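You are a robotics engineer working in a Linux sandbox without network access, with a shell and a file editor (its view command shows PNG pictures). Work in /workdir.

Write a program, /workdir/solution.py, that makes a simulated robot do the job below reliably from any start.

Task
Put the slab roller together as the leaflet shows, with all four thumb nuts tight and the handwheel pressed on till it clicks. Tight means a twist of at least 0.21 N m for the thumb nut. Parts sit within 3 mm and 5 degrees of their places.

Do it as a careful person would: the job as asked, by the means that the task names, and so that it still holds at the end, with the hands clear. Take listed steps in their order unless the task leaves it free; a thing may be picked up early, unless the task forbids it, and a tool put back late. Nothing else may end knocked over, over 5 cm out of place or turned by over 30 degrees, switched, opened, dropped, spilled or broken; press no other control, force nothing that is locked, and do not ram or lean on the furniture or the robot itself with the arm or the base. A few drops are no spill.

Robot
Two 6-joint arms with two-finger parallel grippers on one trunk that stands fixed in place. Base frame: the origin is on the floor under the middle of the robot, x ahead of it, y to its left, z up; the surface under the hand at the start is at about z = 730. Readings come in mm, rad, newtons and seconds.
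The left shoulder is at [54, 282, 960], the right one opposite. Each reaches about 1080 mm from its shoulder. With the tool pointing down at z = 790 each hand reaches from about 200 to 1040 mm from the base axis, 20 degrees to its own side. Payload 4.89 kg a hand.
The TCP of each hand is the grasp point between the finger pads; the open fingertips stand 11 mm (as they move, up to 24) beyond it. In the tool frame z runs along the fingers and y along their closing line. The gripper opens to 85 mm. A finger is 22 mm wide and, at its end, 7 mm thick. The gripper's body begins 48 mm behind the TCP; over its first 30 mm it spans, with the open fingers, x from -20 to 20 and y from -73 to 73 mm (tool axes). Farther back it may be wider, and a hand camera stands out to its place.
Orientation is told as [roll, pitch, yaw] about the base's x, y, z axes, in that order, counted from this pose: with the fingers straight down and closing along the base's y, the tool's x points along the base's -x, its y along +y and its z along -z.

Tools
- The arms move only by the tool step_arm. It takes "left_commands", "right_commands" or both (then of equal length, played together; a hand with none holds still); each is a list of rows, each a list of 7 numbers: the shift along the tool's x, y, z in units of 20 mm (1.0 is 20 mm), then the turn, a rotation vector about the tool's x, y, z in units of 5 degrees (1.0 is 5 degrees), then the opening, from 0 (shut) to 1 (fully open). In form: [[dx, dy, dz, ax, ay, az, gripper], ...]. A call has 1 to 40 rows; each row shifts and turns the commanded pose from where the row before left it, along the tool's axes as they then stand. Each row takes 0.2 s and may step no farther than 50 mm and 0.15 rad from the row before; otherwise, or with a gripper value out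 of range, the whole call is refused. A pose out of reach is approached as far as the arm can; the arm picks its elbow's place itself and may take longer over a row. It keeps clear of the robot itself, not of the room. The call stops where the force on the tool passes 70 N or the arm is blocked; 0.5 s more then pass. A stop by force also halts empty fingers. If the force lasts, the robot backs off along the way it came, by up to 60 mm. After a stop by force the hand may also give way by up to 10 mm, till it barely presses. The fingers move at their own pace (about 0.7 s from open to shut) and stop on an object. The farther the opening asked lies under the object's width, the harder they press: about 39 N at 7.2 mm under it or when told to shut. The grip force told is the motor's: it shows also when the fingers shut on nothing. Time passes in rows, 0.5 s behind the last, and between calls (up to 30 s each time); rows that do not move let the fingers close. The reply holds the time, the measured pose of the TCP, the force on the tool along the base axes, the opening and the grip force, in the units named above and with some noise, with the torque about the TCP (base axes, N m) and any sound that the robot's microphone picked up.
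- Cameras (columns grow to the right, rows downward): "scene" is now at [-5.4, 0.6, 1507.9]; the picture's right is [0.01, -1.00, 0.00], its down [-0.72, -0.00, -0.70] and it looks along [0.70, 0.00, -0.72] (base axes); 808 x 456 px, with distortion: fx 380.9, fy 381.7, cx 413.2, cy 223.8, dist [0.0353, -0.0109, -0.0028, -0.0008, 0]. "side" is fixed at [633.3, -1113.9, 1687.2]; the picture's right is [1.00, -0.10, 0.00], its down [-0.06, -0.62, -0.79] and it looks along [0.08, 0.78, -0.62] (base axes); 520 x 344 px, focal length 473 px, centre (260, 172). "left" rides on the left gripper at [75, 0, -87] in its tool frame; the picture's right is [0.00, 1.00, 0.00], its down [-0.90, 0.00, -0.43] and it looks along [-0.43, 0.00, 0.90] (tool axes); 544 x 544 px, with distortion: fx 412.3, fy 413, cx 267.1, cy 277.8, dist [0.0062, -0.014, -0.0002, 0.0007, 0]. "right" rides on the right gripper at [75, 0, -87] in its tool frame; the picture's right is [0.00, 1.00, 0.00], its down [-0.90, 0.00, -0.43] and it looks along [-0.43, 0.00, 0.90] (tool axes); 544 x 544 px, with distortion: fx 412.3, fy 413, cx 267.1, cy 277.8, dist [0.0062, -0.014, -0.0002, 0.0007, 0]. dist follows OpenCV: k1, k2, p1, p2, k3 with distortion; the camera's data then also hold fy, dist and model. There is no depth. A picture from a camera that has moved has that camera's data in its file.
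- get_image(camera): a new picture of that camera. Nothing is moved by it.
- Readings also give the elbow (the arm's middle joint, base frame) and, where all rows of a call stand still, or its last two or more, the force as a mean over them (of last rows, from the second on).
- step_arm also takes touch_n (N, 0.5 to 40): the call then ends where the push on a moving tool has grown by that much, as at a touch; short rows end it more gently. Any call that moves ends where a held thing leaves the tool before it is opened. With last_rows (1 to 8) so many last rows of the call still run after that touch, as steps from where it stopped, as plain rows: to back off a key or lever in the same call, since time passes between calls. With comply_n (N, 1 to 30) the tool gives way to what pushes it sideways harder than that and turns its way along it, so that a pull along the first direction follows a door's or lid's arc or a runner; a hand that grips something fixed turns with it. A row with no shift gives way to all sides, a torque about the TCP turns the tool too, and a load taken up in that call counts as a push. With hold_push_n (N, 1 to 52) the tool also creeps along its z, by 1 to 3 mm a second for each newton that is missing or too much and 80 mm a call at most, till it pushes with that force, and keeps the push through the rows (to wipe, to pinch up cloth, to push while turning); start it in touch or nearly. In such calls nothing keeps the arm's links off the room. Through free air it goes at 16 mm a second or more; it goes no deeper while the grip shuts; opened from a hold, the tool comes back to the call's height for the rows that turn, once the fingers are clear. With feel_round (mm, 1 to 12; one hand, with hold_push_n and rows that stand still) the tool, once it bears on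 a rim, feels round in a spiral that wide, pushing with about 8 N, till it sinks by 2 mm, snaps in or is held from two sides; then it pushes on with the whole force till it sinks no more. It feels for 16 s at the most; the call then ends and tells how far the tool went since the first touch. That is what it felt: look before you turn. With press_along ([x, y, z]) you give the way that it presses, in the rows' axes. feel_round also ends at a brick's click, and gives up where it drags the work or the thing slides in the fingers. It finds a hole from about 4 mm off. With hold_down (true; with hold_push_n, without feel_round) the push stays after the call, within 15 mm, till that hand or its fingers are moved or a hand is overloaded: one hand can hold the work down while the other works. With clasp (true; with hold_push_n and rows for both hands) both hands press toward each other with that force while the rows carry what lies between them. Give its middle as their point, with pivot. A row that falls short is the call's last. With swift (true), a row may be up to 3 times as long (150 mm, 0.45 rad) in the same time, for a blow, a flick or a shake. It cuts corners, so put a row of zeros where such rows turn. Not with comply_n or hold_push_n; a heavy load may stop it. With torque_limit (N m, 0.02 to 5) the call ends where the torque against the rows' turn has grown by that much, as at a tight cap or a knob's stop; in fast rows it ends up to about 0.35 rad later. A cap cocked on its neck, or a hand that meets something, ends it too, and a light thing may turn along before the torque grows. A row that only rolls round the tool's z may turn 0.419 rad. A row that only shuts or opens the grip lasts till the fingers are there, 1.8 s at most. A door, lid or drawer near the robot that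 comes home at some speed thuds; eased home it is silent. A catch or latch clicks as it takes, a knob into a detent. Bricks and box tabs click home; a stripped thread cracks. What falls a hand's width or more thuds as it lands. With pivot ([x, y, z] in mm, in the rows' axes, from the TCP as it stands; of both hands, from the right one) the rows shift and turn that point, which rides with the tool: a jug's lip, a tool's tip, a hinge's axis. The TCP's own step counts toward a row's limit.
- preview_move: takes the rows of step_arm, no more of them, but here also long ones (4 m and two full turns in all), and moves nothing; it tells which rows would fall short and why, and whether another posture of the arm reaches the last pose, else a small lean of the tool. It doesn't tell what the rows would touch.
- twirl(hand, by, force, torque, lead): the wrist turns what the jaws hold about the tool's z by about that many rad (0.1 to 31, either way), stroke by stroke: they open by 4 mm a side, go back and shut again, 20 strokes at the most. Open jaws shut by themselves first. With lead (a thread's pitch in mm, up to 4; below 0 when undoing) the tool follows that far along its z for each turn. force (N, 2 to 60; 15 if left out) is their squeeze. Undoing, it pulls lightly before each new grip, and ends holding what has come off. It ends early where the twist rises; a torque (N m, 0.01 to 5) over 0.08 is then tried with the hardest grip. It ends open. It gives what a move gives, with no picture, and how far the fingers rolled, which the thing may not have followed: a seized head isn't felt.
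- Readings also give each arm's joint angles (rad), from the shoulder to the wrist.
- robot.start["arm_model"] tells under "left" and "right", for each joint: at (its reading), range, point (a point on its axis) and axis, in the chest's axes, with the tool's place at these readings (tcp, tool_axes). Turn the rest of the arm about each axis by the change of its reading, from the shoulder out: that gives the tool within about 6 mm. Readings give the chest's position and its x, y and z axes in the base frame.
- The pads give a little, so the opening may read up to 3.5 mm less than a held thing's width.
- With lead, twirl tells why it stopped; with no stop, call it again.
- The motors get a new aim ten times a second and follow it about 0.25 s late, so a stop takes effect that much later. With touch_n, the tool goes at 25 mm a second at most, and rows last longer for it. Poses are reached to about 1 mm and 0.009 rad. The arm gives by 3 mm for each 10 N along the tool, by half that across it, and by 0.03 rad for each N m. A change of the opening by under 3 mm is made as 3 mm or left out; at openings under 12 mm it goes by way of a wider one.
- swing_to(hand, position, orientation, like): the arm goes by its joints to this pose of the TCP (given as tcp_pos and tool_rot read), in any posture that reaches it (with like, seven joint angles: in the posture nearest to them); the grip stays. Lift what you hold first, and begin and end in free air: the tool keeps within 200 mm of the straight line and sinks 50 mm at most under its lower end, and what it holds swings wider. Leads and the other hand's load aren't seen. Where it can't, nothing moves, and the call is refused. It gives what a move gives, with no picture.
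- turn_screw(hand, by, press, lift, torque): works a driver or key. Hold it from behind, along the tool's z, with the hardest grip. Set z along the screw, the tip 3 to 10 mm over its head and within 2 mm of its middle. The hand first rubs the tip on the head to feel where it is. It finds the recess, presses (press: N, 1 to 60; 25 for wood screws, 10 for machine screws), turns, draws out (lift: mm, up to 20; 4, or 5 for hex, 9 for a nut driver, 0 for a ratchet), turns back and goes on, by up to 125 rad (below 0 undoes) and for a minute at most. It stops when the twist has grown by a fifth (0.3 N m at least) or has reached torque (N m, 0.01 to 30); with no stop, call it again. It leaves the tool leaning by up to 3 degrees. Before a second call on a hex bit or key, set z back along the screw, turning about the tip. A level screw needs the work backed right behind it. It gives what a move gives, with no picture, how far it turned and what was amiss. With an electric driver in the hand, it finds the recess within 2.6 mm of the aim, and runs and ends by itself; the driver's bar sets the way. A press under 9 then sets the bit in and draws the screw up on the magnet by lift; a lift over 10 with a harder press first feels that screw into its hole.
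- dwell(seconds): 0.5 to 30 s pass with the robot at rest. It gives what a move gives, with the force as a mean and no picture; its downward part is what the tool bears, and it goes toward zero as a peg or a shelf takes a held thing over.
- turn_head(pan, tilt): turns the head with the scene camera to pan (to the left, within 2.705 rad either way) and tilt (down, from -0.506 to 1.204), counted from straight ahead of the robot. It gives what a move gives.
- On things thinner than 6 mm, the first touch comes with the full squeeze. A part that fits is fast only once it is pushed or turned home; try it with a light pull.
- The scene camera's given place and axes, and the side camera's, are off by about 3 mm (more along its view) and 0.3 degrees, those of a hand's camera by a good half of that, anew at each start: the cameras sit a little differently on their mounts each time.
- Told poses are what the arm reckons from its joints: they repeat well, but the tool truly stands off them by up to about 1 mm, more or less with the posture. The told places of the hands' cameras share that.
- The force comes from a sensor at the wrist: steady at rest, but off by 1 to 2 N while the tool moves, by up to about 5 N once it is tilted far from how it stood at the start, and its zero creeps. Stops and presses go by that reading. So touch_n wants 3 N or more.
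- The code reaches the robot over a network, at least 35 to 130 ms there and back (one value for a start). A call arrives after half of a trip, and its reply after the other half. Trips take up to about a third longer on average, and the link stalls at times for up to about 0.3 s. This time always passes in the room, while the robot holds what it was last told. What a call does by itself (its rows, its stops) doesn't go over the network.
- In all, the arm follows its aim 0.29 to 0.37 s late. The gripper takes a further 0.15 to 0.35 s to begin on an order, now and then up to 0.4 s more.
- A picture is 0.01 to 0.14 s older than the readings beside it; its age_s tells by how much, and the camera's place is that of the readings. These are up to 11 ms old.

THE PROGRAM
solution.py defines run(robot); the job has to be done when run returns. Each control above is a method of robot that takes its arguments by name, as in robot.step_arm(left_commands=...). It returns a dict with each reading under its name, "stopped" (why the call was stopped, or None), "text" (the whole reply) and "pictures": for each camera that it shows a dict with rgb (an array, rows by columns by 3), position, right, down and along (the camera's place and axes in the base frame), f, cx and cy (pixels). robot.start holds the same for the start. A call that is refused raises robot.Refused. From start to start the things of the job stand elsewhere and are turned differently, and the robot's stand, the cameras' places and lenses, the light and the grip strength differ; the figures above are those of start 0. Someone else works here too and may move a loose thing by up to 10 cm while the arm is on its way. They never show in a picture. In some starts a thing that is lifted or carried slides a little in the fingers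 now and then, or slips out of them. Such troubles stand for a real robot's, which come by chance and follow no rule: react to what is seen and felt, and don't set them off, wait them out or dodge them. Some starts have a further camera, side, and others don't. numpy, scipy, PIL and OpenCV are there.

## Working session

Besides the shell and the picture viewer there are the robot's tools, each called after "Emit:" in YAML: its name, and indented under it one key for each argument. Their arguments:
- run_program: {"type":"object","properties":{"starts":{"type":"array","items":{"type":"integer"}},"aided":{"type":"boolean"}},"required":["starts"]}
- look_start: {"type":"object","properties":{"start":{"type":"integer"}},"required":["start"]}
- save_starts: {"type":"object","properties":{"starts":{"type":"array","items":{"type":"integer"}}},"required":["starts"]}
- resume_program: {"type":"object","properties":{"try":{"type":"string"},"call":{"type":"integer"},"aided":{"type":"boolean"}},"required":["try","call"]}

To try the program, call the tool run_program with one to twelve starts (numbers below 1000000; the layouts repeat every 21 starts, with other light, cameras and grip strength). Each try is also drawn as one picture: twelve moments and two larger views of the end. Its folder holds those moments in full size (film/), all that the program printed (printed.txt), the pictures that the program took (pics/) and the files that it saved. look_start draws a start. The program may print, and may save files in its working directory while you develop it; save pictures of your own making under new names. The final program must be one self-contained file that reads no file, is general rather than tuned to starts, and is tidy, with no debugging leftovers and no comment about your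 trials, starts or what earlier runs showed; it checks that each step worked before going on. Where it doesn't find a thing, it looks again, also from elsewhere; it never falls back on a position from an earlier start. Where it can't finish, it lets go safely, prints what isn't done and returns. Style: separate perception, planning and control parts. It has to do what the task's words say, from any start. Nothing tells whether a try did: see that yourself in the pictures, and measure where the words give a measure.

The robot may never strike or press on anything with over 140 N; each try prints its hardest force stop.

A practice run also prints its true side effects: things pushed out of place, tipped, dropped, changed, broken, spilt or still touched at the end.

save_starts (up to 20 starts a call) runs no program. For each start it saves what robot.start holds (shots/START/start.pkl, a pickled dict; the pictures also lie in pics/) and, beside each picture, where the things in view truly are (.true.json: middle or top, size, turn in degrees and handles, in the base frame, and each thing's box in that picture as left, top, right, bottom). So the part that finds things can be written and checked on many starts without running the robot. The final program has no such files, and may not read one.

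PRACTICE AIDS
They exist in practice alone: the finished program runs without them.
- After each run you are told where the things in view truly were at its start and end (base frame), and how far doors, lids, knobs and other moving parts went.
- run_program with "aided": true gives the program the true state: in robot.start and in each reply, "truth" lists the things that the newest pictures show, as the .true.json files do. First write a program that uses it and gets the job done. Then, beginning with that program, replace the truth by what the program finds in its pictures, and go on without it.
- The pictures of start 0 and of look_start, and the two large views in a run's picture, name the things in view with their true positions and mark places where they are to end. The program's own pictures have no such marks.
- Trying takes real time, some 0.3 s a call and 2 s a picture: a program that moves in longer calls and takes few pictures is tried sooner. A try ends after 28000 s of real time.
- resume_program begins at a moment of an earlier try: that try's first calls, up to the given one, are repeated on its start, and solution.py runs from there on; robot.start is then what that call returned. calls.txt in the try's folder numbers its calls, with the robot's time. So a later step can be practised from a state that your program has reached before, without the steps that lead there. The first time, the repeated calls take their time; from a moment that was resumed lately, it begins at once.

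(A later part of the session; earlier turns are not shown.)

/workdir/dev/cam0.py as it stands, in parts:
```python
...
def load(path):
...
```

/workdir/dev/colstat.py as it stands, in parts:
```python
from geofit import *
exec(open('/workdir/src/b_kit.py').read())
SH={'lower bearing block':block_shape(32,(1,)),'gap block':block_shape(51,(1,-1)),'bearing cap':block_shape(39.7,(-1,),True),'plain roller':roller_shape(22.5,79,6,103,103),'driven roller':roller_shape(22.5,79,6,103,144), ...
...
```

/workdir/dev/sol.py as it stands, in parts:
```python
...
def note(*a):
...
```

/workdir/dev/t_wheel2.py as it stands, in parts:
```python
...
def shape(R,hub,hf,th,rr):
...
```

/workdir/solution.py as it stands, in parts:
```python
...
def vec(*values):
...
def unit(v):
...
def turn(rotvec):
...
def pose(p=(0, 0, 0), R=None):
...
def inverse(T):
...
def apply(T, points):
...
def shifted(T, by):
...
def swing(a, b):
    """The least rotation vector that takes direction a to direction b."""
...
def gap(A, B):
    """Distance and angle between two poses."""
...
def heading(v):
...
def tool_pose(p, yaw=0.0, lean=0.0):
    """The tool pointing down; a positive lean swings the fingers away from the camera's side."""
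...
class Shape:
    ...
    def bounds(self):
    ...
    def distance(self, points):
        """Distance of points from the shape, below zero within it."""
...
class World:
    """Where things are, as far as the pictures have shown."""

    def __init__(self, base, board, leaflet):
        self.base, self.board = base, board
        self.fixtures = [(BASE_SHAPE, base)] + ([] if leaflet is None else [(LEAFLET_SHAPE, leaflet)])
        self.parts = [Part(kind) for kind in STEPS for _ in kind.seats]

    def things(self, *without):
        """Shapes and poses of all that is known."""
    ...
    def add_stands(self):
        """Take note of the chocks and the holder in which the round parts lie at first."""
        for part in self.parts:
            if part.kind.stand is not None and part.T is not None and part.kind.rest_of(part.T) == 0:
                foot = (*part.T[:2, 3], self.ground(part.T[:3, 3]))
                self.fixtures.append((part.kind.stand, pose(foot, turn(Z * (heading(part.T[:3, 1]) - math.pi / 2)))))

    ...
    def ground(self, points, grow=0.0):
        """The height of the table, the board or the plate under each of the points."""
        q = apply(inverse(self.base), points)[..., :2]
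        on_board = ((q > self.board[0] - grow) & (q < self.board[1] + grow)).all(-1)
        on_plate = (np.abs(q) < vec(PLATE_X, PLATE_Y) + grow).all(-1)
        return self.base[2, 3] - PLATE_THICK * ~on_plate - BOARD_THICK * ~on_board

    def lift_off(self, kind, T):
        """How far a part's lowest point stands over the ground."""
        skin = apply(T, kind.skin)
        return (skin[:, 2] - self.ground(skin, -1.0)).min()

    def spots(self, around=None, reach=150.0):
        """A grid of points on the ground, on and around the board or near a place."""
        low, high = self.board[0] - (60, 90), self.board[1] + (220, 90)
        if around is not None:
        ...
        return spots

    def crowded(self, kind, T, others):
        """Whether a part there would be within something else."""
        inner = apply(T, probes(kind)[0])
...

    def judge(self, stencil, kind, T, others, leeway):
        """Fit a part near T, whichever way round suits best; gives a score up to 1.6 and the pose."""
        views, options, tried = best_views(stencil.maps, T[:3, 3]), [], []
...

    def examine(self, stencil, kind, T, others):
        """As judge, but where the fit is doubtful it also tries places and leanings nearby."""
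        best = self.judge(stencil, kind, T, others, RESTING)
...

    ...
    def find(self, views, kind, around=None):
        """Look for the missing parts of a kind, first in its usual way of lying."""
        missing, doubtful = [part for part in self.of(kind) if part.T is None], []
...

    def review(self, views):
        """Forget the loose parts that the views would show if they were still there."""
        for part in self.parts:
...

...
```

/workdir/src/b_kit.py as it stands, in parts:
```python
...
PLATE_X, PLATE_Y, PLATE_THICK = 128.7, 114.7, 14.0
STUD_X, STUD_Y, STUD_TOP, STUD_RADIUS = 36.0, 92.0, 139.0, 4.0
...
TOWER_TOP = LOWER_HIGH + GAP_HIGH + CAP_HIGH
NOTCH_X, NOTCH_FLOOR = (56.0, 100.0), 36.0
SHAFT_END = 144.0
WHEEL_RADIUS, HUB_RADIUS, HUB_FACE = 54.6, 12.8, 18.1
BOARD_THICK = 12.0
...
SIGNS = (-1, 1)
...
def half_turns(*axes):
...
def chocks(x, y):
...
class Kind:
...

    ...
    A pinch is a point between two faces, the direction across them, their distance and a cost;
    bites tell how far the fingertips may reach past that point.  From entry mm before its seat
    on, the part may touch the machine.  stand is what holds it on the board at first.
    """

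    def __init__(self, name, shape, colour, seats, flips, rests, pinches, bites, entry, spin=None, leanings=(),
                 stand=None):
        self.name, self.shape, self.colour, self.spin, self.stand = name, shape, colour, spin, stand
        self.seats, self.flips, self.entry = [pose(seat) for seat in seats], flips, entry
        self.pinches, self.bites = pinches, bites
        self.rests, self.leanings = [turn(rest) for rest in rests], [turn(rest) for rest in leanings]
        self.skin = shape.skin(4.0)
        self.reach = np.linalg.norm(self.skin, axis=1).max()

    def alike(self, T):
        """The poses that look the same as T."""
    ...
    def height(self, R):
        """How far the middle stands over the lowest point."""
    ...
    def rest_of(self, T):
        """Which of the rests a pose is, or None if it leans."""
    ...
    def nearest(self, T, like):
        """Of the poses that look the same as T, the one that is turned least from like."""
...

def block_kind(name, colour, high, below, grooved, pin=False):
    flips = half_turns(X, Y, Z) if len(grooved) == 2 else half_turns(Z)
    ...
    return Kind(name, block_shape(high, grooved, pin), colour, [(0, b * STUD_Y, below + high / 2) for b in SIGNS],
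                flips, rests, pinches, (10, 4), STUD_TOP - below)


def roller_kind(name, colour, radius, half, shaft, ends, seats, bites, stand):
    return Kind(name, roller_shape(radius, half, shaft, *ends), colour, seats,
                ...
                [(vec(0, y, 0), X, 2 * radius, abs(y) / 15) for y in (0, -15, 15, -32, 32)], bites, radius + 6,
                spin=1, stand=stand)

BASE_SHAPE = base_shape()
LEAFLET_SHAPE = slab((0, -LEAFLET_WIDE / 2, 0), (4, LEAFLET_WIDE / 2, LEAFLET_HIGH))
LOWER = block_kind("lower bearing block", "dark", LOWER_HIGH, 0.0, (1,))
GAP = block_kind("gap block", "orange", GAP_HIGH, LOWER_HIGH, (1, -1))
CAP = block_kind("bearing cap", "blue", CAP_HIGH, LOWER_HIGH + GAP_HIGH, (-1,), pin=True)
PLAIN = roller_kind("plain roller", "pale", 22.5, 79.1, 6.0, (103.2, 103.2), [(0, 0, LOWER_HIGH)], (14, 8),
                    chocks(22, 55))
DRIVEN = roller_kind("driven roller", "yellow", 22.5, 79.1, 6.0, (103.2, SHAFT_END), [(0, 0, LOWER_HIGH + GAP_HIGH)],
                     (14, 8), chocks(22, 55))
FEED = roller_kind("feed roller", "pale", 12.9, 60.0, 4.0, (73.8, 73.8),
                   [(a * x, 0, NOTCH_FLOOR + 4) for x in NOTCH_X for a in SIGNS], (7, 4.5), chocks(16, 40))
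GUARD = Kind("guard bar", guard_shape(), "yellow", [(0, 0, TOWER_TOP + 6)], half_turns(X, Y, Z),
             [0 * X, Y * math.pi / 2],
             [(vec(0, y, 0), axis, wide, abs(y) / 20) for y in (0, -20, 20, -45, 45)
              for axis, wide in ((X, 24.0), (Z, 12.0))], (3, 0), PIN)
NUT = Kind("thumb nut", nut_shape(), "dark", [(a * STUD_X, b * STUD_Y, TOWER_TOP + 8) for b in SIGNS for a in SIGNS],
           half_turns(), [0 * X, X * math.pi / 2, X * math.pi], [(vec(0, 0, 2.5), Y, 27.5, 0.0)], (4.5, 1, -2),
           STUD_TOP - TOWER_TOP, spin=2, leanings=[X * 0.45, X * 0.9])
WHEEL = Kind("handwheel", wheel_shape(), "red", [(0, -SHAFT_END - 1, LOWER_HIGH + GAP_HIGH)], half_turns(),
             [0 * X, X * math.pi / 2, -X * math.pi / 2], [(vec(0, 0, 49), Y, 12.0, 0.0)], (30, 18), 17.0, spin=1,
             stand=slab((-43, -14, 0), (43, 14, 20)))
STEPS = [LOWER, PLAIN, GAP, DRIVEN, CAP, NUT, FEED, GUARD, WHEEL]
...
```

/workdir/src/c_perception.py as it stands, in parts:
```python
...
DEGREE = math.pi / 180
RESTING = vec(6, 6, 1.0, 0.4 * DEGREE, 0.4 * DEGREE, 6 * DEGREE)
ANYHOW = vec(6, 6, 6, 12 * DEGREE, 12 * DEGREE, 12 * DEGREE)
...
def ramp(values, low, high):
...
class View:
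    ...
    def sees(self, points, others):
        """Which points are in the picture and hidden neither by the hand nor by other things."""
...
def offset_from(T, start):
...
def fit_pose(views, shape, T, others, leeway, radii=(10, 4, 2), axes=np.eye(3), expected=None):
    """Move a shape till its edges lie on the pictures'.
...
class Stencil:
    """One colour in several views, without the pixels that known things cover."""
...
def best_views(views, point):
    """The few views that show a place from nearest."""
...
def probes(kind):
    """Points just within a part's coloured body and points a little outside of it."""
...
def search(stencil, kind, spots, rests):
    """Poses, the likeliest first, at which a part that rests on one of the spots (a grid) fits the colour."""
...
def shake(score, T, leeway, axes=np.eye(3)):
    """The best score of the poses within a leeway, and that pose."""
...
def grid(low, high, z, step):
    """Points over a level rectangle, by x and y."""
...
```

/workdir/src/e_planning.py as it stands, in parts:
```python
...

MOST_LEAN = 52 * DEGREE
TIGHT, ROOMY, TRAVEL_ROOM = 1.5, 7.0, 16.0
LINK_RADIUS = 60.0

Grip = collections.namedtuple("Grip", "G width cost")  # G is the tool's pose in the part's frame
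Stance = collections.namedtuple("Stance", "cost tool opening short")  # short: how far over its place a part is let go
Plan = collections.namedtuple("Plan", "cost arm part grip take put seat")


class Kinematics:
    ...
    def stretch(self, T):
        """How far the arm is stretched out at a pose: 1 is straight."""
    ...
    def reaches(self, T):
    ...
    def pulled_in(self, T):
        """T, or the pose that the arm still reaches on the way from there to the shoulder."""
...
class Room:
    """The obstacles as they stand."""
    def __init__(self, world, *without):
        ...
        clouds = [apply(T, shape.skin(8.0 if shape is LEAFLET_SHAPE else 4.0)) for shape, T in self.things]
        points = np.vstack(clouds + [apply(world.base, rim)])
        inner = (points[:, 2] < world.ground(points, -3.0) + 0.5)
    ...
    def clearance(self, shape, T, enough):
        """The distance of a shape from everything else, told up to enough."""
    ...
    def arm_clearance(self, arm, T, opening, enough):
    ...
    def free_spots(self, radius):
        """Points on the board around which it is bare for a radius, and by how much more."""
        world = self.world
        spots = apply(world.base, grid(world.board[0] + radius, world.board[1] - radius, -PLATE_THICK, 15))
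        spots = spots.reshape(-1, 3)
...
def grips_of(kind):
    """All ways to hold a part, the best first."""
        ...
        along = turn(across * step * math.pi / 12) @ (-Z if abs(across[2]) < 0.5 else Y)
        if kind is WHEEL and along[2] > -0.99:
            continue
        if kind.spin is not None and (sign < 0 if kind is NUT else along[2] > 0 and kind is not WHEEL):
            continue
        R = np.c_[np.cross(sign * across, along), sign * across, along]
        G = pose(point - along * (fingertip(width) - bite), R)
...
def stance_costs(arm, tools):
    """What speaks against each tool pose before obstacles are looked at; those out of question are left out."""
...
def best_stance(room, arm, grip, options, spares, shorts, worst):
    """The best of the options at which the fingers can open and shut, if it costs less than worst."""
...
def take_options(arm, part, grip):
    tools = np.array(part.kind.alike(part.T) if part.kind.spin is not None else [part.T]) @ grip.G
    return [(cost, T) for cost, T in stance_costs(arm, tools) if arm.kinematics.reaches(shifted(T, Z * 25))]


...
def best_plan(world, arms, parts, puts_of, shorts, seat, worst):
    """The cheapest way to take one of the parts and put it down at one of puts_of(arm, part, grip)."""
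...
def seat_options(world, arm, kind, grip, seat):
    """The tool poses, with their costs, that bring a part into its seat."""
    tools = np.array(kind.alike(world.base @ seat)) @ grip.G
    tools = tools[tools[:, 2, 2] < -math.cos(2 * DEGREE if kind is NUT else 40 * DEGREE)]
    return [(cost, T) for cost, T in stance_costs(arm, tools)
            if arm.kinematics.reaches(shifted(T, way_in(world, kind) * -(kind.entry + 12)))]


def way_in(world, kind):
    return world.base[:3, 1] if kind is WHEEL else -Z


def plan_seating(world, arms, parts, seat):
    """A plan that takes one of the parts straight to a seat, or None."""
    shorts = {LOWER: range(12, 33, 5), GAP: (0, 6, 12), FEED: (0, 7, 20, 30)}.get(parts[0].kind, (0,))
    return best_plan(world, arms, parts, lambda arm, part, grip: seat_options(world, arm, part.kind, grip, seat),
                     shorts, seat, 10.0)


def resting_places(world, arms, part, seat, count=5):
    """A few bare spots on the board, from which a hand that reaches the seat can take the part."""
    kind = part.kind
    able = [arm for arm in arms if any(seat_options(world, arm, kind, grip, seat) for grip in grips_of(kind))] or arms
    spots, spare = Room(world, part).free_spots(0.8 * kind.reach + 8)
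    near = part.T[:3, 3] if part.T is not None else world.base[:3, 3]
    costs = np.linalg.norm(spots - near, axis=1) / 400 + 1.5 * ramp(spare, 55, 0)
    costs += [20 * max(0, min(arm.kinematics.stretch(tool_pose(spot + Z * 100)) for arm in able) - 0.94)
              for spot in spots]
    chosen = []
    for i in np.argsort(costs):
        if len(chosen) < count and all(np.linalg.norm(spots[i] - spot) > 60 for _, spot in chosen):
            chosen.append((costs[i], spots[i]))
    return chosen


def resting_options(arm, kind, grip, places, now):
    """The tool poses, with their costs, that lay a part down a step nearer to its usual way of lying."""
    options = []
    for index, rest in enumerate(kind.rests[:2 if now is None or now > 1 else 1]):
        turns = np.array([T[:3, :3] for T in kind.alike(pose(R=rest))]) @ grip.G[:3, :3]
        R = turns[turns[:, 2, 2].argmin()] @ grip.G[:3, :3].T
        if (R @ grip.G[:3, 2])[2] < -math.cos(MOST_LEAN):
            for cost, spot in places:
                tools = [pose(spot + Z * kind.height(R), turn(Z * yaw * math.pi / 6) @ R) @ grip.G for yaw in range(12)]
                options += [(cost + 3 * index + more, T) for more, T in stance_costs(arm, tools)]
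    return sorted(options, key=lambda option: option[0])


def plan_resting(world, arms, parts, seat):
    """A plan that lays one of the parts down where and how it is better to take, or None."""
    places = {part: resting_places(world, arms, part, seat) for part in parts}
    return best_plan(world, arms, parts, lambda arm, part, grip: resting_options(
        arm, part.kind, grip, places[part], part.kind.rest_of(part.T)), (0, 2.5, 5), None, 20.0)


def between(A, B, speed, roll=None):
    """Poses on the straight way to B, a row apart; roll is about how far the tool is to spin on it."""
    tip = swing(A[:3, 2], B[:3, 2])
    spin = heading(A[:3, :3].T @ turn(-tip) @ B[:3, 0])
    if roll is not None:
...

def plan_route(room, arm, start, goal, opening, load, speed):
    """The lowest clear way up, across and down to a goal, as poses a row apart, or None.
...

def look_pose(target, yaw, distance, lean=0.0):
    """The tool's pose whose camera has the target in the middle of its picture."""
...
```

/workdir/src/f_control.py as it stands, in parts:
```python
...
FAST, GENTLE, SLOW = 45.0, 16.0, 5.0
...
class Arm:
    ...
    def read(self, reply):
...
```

```bash
cd /workdir; cp -r src /tmp/src_v1; python - <<'E'
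import re
def sub(f, a, b, n=1):
    s=open(f).read(); assert s.count(a)>=1, (f,a); open(f,'w').write(s.replace(a,b) if n==0 else s.replace(a,b,n))
k='src/b_kit.py'
sub(k,'''    bites tell how far the fingertips may reach past that point.  From entry mm before its seat
    on, the part may touch the machine.  stand is what holds it on the board at first.
    """

    def __init__(self, name, shape, colour, seats, flips, rests, pinches, bites, entry, spin=None, leanings=(),
                 stand=None):
        self.name, self.shape, self.colour, self.spin, self.stand = name, shape, colour, spin, stand
        self.seats, self.flips, self.entry = [pose(seat) for seat in seats], flips, entry
        self.pinches, self.bites = pinches, bites
''','''    bites tell how far the fingertips may reach past that point.  From entry mm before its seat
    on, the part may touch the machine, and it slides on freely until proud mm are left.  drops are
    the heights from which it finds its seat by itself.  stand is what holds it on the board at first.
    """

    def __init__(self, name, shape, colour, seats, flips, rests, pinches, bites, entry, proud=0.0, drops=(0,),
                 spin=None, leanings=(), stand=None):
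        self.name, self.shape, self.colour, self.spin, self.stand = name, shape, colour, spin, stand
        self.seats, self.entry, self.proud, self.drops = [pose(seat) for seat in seats], entry, proud, drops
        self.flips, self.pinches, self.bites = flips, pinches, bites
''')
sub(k,'def block_kind(name, colour, high, below, grooved, pin=False):','def block_kind(name, colour, high, below, grooved, drops, pin=False):')
sub(k,'(10, 4), STUD_TOP - below)','(10, 4), STUD_TOP - below, drops=drops)')
sub(k,'def roller_kind(name, colour, radius, half, shaft, ends, seats, bites, stand):','def roller_kind(name, colour, radius, half, shaft, ends, seats, bites, stand, drops=(0,)):')
sub(k,'                spin=1, stand=stand)','                drops=drops, spin=1, stand=stand)')
sub(k,'LOWER_HIGH, 0.0, (1,))','LOWER_HIGH, 0.0, (1,), (12, 17, 22, 27, 32))')
sub(k,'LOWER_HIGH, (1, -1))','LOWER_HIGH, (1, -1), (0, 6, 12))')
sub(k,'(-1,), pin=True)','(-1,), (0,), pin=True)')
sub(k,'(7, 4.5), chocks(16, 40))','(7, 4.5), chocks(16, 40),\n                   drops=(0, 7, 14, 20, 30))')
sub(k,'STUD_TOP - TOWER_TOP, spin=2,','STUD_TOP - TOWER_TOP, proud=8.0, spin=2,')
sub(k,'''(30, 18), 17.0, spin=1,
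             stand=''','''(30, 18), 17.0,
             proud=0.5, spin=1, stand=''')
sub(k,'SHAFT_END = 144.0\n','SHAFT_END, THREAD_PITCH = 144.0, 1.25\n')
E
cat > src/d_world.py <<'E'
SURE, LIKELY, HOPELESS = 1.27, 1.0, 0.75


class Part:
    """A part of the kit.  T is None while it is missing; seat is set once it is on the machine."""

    def __init__(self, kind):
        self.kind, self.T, self.seat = kind, None, None
        self.fast, self.regrips, self.failures = False, 0, []


class World:
    """Where things are, as far as the pictures have shown."""

    def __init__(self, base, board, leaflet):
        self.base, self.site, self.board = base, base, board  # board: its corners in the frame of site
        self.fixtures = [] if leaflet is None else [(LEAFLET_SHAPE, leaflet)]
        self.parts = [Part(kind) for kind in STEPS for _ in kind.seats]

    def things(self, *without):
        """Shapes and poses of all that is known, the base first."""
        return [(BASE_SHAPE, self.base)] + self.fixtures + [(part.kind.shape, part.T) for part in self.parts
                                                            if part.T is not None and part not in without]

    def add_stands(self):
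        """Take note of the chocks and the holder in which the round parts lie at first."""
        for part in self.parts:
            if part.kind.stand is not None and part.T is not None and part.kind.rest_of(part.T) == 0:
                foot = (*part.T[:2, 3], self.ground(part.T[:3, 3]))
                self.fixtures.append((part.kind.stand, pose(foot, turn(Z * (heading(part.T[:3, 1]) - math.pi / 2)))))

    def move_base(self, T):
        for part in self.parts:
            if part.seat is not None:
                part.T = T @ inverse(self.base) @ part.T
        self.base = T

    def loose(self, kind):
        return [part for part in self.parts if part.kind is kind and part.T is not None and part.seat is None]

    def missing(self, kind=None):
        return [part for part in self.parts if kind in (None, part.kind) and part.T is None]

    def occupant(self, seat):
        return next((part for part in self.parts if part.seat is seat), None)

    def open_steps(self):
        """The kinds and seats that are still to be done, in the leaflet's order."""
        return [(kind, seat) for kind in STEPS for seat in kind.seats
                if self.occupant(seat) is None or not self.occupant(seat).fast]

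    def way_in(self, kind):
        return self.base[:3, 1] if kind is WHEEL else -Z

    def on_plate(self, points, grow=0.0):
        return (np.abs(apply(inverse(self.base), points)[..., :2]) < vec(PLATE_X, PLATE_Y) + grow).all(-1)

    def ground(self, points, grow=0.0):
        """The height of the table, the board or the plate under each of the points."""
        q = apply(inverse(self.site), points)[..., :2]
        on_board = ((q > self.board[0] - grow) & (q < self.board[1] + grow)).all(-1)
        return self.base[2, 3] - PLATE_THICK * ~self.on_plate(points, grow) - BOARD_THICK * ~on_board

    def lift_off(self, kind, T):
        """How far a part's lowest point stands over the ground."""
        skin = apply(T, kind.skin)
        return (skin[:, 2] - self.ground(skin, -1.0)).min()

    def spots(self, around=None, reach=220.0):
        """A grid of points on the ground, on and around the board or near a place."""
        low, high = self.board[0] - (60, 90), self.board[1] + (220, 90)
        if around is not None:
            middle = apply(inverse(self.site), around)[:2]
            low, high = middle - reach, middle + reach
        spots = apply(self.site, grid(low, high, 0, 4))
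        spots[..., 2] = self.ground(spots, 4.0)
        return spots

    def crowded(self, kind, T, others):
        """Whether a part there would be within something else."""
        inner = apply(T, probes(kind)[0])
        return any((shape.distance(apply(inverse(there), inner)) < -1.5).mean() > 0.08 for shape, there in others)

    def judge(self, stencil, kind, T, others, leeway):
        """Fit a part near T, whichever way round suits best; gives a score up to 1.6 and the pose."""
        views, options, tried = best_views(stencil.maps, T[:3, 3]), [], []
        for flip in half_turns(Z, X):
            start = T @ pose(R=flip)
            if all(gap(kind.nearest(start, other), other)[1] > 0.1 for other in tried):
                tried.append(start)
                fitted, share = fit_pose(views, kind.shape, start, others, leeway, (7, 4, 2))
                colour = stencil.scorer(kind, fitted)(fitted[None, :3, 3], fitted[None, :3, :3])[0]
                floating = ramp(abs(self.lift_off(kind, fitted)), 2.5, 14.0)
                unusual = kind.rest_of(fitted) != 0
                options.append((share + 0.6 * min(colour / 0.65, 1) - 0.4 * floating - 0.05 * unusual, fitted))
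        return max(options, key=lambda option: option[0])

    def examine(self, stencil, kind, T, others):
        """As judge, but where the fit is doubtful it also tries places and leanings nearby."""
        best = self.judge(stencil, kind, T, others, RESTING)
        if not HOPELESS < best[0] < SURE:
            return best
        T, scorer = best[1], stencil.scorer(kind, best[1])
        starts = [T] + [shifted(T, sign * 9 * T[:3, np.ptp(kind.skin, axis=0).argmax()]) for sign in SIGNS]
        if kind.leanings:
            turned_ones = [shake(scorer, pose(T[:3, 3], turn(Z * yaw * math.pi / 4) @ rest), ANYHOW / 2)
                           for rest in kind.leanings + kind.rests[1:2] for yaw in range(8)]
            starts = [T] + [start for _, start in sorted(turned_ones, key=lambda option: -option[0])[:7]]
        for start in starts:
            if best[0] < SURE + 0.05:
                best = max(best, self.judge(stencil, kind, start, others, ANYHOW), key=lambda option: option[0])
        return best

    def stencil(self, views, kind, others):
        like_base = kind.colour in ("blue", "orange")
        return Stencil(views, kind.colour, [(shape, T) for shape, T in others if (shape is BASE_SHAPE and like_base)
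                                            or (shape is not BASE_SHAPE and shape.bounds[1][2] > 5)])

    def find(self, views, kind, around=None):
        """Look for the missing parts of a kind, first in its usual way of lying."""
        missing, doubtful = self.missing(kind), []
        stencil = self.stencil(views, kind, self.things()) if missing else None
        for rests in (kind.rests[:1], kind.rests[1:]):
            for T in search(stencil, kind, self.spots(around), rests)[:4 * len(missing) + 3] if missing else ():
                others = self.things()
                if not missing or self.crowded(kind, T, others):
                    continue
                colour, T = shake(stencil.scorer(kind, T), T, RESTING * (1, 1, 0.3, 1, 1, 1))
                if colour < 0.3 or (kind.leanings and any(gap(T, other)[0] < 8 for _, other in doubtful)):
                    continue
                score, T = self.examine(stencil, kind, T, others)
                note("find", kind.name, round(colour, 2), round(score, 2), apply(inverse(self.base), T[:3, 3]))
                if score < SURE:
                    doubtful.append((score, T))
                elif not self.crowded(kind, T, others):
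                    missing.pop().T = T
        for score, T in sorted(doubtful, key=lambda option: -option[0]):
            if missing and score > LIKELY and not self.crowded(kind, T, self.things()):
                missing.pop().T = T

    def find_all(self, views, around=None):
        for kind in (GAP, CAP, WHEEL, DRIVEN, GUARD, PLAIN, FEED, LOWER, NUT):
            self.find(views, kind, around)

    def review(self, views):
        """Forget the loose parts that the views would show if they were still there."""
        for part in self.parts:
            if part.T is not None and part.seat is None:
                others, points = self.things(part), apply(part.T, probes(part.kind)[0])
                showing = [view for view in views if view.sees(points, others).mean() > 0.7]
                if showing:
                    score, T = self.examine(self.stencil(showing, part.kind, others), part.kind, part.T, others)
                    note("review", part.kind.name, round(score, 2), round(gap(T, part.T)[0], 1))
                    part.T = T if score > LIKELY else None

    def sight_at_seat(self, views, part, seat, backs):
        """A part's pose in its seat or one of backs mm before it, or None if the views don't show it there."""
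        kind, others, stencil = part.kind, self.things(part), Stencil(views, part.kind.colour, [])
        options = []
        for back in backs:
            start = shifted(self.base @ seat, -self.way_in(kind) * back)
            T, share = fit_pose(views, kind.shape, start, others, ANYHOW / 4, (7, 4, 2))
            inner = apply(T, probes(kind)[0])
            inner = inner[np.any([view.sees(inner, others) for view in views], 0)]
            colour = stencil.share(inner[None])[0] if len(inner) > 8 else 0.0
            note("at seat", kind.name, back, round(share, 2), round(colour, 2), offset_from(T, self.base @ seat) * (1, 1, 1, 57, 57, 57))
            if share > 0.5 and colour > 0.3:
                options.append((share - back / 1000, T))
        return max(options, key=lambda option: option[0])[1] if options else None

    def sits(self, kind, T, seat, proud):
        """Whether a part at T is in a seat, standing out of it by proud at the most."""
        place = self.base @ seat
        offset = offset_from(kind.nearest(T, place), place)
        out = -offset[:3] @ self.way_in(kind)
        return (np.linalg.norm(offset[:3] + out * self.way_in(kind)) < 2.7 and -4 < out < proud + 2.7
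                and np.linalg.norm(offset[3:]) < (10 if proud else 5) * DEGREE)

    def place(self, part, T, seat):
        """Note where a part was seen, and whether that is in a seat."""
        kind, part.T, part.seat = part.kind, T, None
        if T is not None and self.sits(kind, T, seat, kind.proud and kind.proud + 2):
            part.seat, part.fast = seat, not kind.proud
            out = np.clip((self.base @ seat - T)[:3, 3] @ self.way_in(kind), 0, kind.proud)
            part.T = shifted(self.base @ seat, -self.way_in(kind) * out)


E
python - <<'E'
def sub(f, a, b):
    s=open(f).read(); assert s.count(a)>=1, (f,a); open(f,'w').write(s.replace(a,b))
p='/workdir/src/e_planning.py'
sub(p,'MOST_LEAN = 52 * DEGREE','MOST_LEAN = 62 * DEGREE')
sub(p,'''Plan = collections.namedtuple("Plan", "cost arm part grip take put seat")
''','''Plan = collections.namedtuple("Plan", "cost arm part grip take put seat")
Leg = collections.namedtuple("Leg", "poses narrow")
''')
sub(p,'np.vstack(clouds + [apply(world.base, rim)])','np.vstack(clouds + [apply(world.site, rim)])')
sub(p,'spots = apply(world.base, grid(world.board[0] + radius','spots = apply(world.site, grid(world.board[0] + radius')
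sub(p,'''        if kind is WHEEL and along[2] > -0.99:
            continue
        if kind.spin is not None and (sign < 0 if kind is NUT else along[2] > 0 and kind is not WHEEL):
            continue
''','''        if kind.spin is not None and (step > 0 if across[kind.spin] else sign < 0):
            continue
''')
sub(p,'''    return [(cost, T) for cost, T in stance_costs(arm, tools) if arm.kinematics.reaches(shifted(T, Z * 25))]
''','''    return sorted(((cost + 1.5 * sum(gap(T, failed)[0] < 7 and gap(T, failed)[1] < 0.2 for failed in part.failures), T)
                   for cost, T in stance_costs(arm, tools) if arm.kinematics.reaches(shifted(T, Z * 25))),
                  key=lambda option: option[0])
''')
sub(p,'''    tools = tools[tools[:, 2, 2] < -math.cos(2 * DEGREE if kind is NUT else 40 * DEGREE)]
    return [(cost, T) for cost, T in stance_costs(arm, tools)
            if arm.kinematics.reaches(shifted(T, way_in(world, kind) * -(kind.entry + 12)))]


def way_in(world, kind):
    return world.base[:3, 1] if kind is WHEEL else -Z
''','''    tools = tools[tools[:, 2, 2] < -math.cos(2 * DEGREE if kind is NUT else 40 * DEGREE)]
    return [(cost, T) for cost, T in stance_costs(arm, tools)
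            if arm.kinematics.reaches(shifted(T, world.way_in(kind) * -(kind.entry + 12)))]
''')
sub(p,'''    shorts = {LOWER: range(12, 33, 5), GAP: (0, 6, 12), FEED: (0, 7, 20, 30)}.get(parts[0].kind, (0,))
    return best_plan(world, arms, parts, lambda arm, part, grip: seat_options(world, arm, part.kind, grip, seat),
                     shorts, seat, 10.0)
''','''    return best_plan(world, arms, parts, lambda arm, part, grip: seat_options(world, arm, part.kind, grip, seat),
                     parts[0].kind.drops, seat, 10.0)


def plan_fastening(world, arms, part, tools, opening):
    """The arm and the stance, of the tool poses given, with which to work on a part on the machine."""
    room, grip, options = Room(world, part), Grip(None, opening, 0), []
    for arm in arms:
        stance = best_stance(room, arm, grip, stance_costs(arm, tools), (0,), (0,), np.inf)
        if stance is not None:
            options.append((stance.cost + 2 * arm.parked, arm, stance.tool))
    return min(options, key=lambda option: option[0])[1:] if options else None
''')
s=open(p).read()
a=s.index('def resting_places'); b=s.index('def between')
s=s[:a]+'''def resting_places(world, arms, part, seat, count=5):
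    """A few bare spots on the board, from which a hand that reaches the seat can take the part."""
    kind = part.kind
    able = [arm for arm in arms if any(seat_options(world, arm, kind, grip, seat) for grip in grips_of(kind))] or arms
    spots, spare = Room(world, part).free_spots(0.8 * kind.reach + 8)
    costs = np.linalg.norm(spots - part.T[:3, 3], axis=1) / 400 + 1.5 * ramp(spare, 55, 0)
    costs += 3 * ramp(np.linalg.norm(spots - part.T[:3, 3], axis=1), 70, 40)
    costs += [20 * max(0, min(arm.kinematics.stretch(tool_pose(spot + Z * 100)) for arm in able) - 0.94)
              for spot in spots]
    chosen = []
    for i in np.argsort(costs):
        if len(chosen) < count and all(np.linalg.norm(spots[i] - spot) > 60 for _, spot in chosen):
            chosen.append((costs[i], spots[i]))
    return chosen


def resting_options(arm, kind, grip, places, now):
    """The tool poses, with their costs, that lay a part down, best in its usual way of lying.

    A part may also be set down askew, so far that it still tips the right way by itself.
    """
    options = []
    for index, rest in enumerate(kind.rests[:3 if now is None else now + 1]):
        turns = np.array([T[:3, :3] for T in kind.alike(pose(R=rest))]) @ grip.G[:3, :3]
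        level = turns[turns[:, 2, 2].argmin()]
        upright = swing(level[:, 2], -Z)
        for askew in (0.0, 20 * DEGREE) if kind is NUT and index == 0 else (0.0,):
            tool = turn(unit(upright) * askew) @ level
            R = tool @ grip.G[:3, :3].T
            if askew <= np.linalg.norm(upright) and tool[2, 2] < -math.cos(MOST_LEAN):
                for cost, spot in places:
                    tools = [pose(spot + Z * kind.height(R), turn(Z * yaw * math.pi / 6) @ R) @ grip.G
                             for yaw in range(12)]
                    options += [(cost + more + 1.5 * (askew > 0) + 8 * index, T) for more, T in stance_costs(arm, tools)]
    return sorted(options, key=lambda option: option[0])


def plan_resting(world, arms, parts, seat):
    """A plan that lays one of the parts down where and how it is better to take, or None."""
    places = {part: resting_places(world, arms, part, seat) for part in parts}
    return best_plan(world, arms, parts, lambda arm, part, grip: resting_options(
        arm, part.kind, grip, places[part], part.kind.rest_of(part.T)), (0, 2.5, 5), None, 25.0)


'''+s[b:]
a=s.index('def plan_route'); b=s.index('def look_pose')
s=s[:a]+'''def plan_route(room, arm, start, goal, opening, load):
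    """The lowest clear way to a goal, as three legs: up, across and down.

    load is the shape that the hand holds and its pose in the tool's frame, or None.
    """
    def narrowest(poses):
        least = TRAVEL_ROOM
        for T in poses:
            least = min(least, room.arm_clearance(arm, T, opening, TRAVEL_ROOM))
            if load is not None:
                least = min(least, room.clearance(load[0], T @ load[1], TRAVEL_ROOM))
            if least < -3:
                break
        return least

    def path(corners, step, roll=None):
        return [kinematics.pulled_in(T) for A, B in zip(corners, corners[1:]) for T in between(A, B, step, roll)]

    def raised(T, level):
        return shifted(T, Z * max(0, level - T[2, 3]))

    def climb(end, level):
        """The corners of the roomiest way up from an end, straight or after a step aside, and its least gap."""
        best = [end, raised(end, level)], narrowest(path([end, raised(end, level)], 12.0))
        for step in range(8) if level > end[2, 3] + 20 else ():
            if best[1] > ROOMY:
                break
            aside = shifted(end, turn(Z * step * math.pi / 4) @ vec(12, 0, 8))
            corners = [end, aside, raised(aside, level)]
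            least = narrowest(path(corners, 6.0))
            if least > best[1] + 2:
                best = corners, least
        return best

    def leg(corners, least, roll=None):
        moves = any(max(gap(corners[0], T)) > 1e-6 for T in corners)
        return Leg(path(corners, FAST if least > ROOMY else 2 * SLOW, roll) if moves else [], least <= ROOMY)

    kinematics = arm.kinematics
    roll = kinematics.roll(goal) - kinematics.roll(start)
    low, high = sorted((start[2, 3], goal[2, 3]))
    for level in np.arange(low, max(high, room.world.base[2, 3] + 340) + 25, 25):
        tops = [raised(start, level), raised(goal, level)]
        if all(narrowest([T]) > TRAVEL_ROOM - 0.1 for T in [kinematics.pulled_in(tops[0])] + path(tops, 24.0, roll)):
            break
    (up, up_gap), (down, down_gap) = climb(start, level), climb(goal, level)
    across = [up[-1], down[-1]]
    return leg(up, up_gap), leg(across, narrowest(path(across, 24.0, roll)), roll), leg(down[::-1], down_gap)


'''+s[b:]
s=s.replace('LINK_RADIUS = 60.0\n','LINK_RADIUS = 60.0\nFAST, GENTLE, SLOW = 45.0, 16.0, 5.0  # mm a row\n')
open(p,'w').write(s)
E
grep -n "twist" runs/009_start1/log.txt | cut -c1-330 | head -8; grep -n -B3 -A6 "fingers rolled" runs/008_start1/log.txt | sed -n 20,32p | cut -c1-250
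```

```text
199:#264 610.4 r [693.8 -28.5 914. ] e[0. 0. 0.] r[0. 0. 0.] F[-0.1  0.4  0.1] M[-0.05 -0.03  0.01] o41.2/37 {'by': 12.0, 'force': 20, 'torque': 0.7, 'lead': 1.25} the twist at the wrist rose to the torque asked for
203:stopped: the twist at the wrist rose to the torque asked for [0.44 0.18 3.93]
308-left_tool_rot: [0.004, 0.002, 0.002]
309-left_wrist_force: [0.0, 0.3, -0.3]
--
325-chest position: [0.1, -0.0, 959.9]
326-chest axes: [[1.0, 0.0, 0.0], [0.0, 1.0, 0.0], [0.0, 0.0, 1.0]]
327-head pan, tilt: [0.086, 0.864]
328:fingers rolled: 4.084
329-strokes: 4
330-stopped: the twist at the wrist rose to the torque asked for [-0.72  0.06  2.04]
331-#173 479.8 r [621.9 -28.8 911.1] e[0. 0. 0.] r[0. 0. 0.] F[ 0.  -0.3  0.2] M[0.05 0.01 0.  ] o36.0/36  
332-#174 481.5 r [621.8 -30.1 979. ] e[ 0.3 -0.3 -0.1] r[0. 0. 0.] F[-0.5  0.2 -0.1] M[-0.03 -0.06 -0.02] o36.0/36  
333-#175 look right bias [-0.15  0.02  0.12]
334-    seated 0.84 [-0.67  0.03  0.92  0.65  0.71  0.  ]
```

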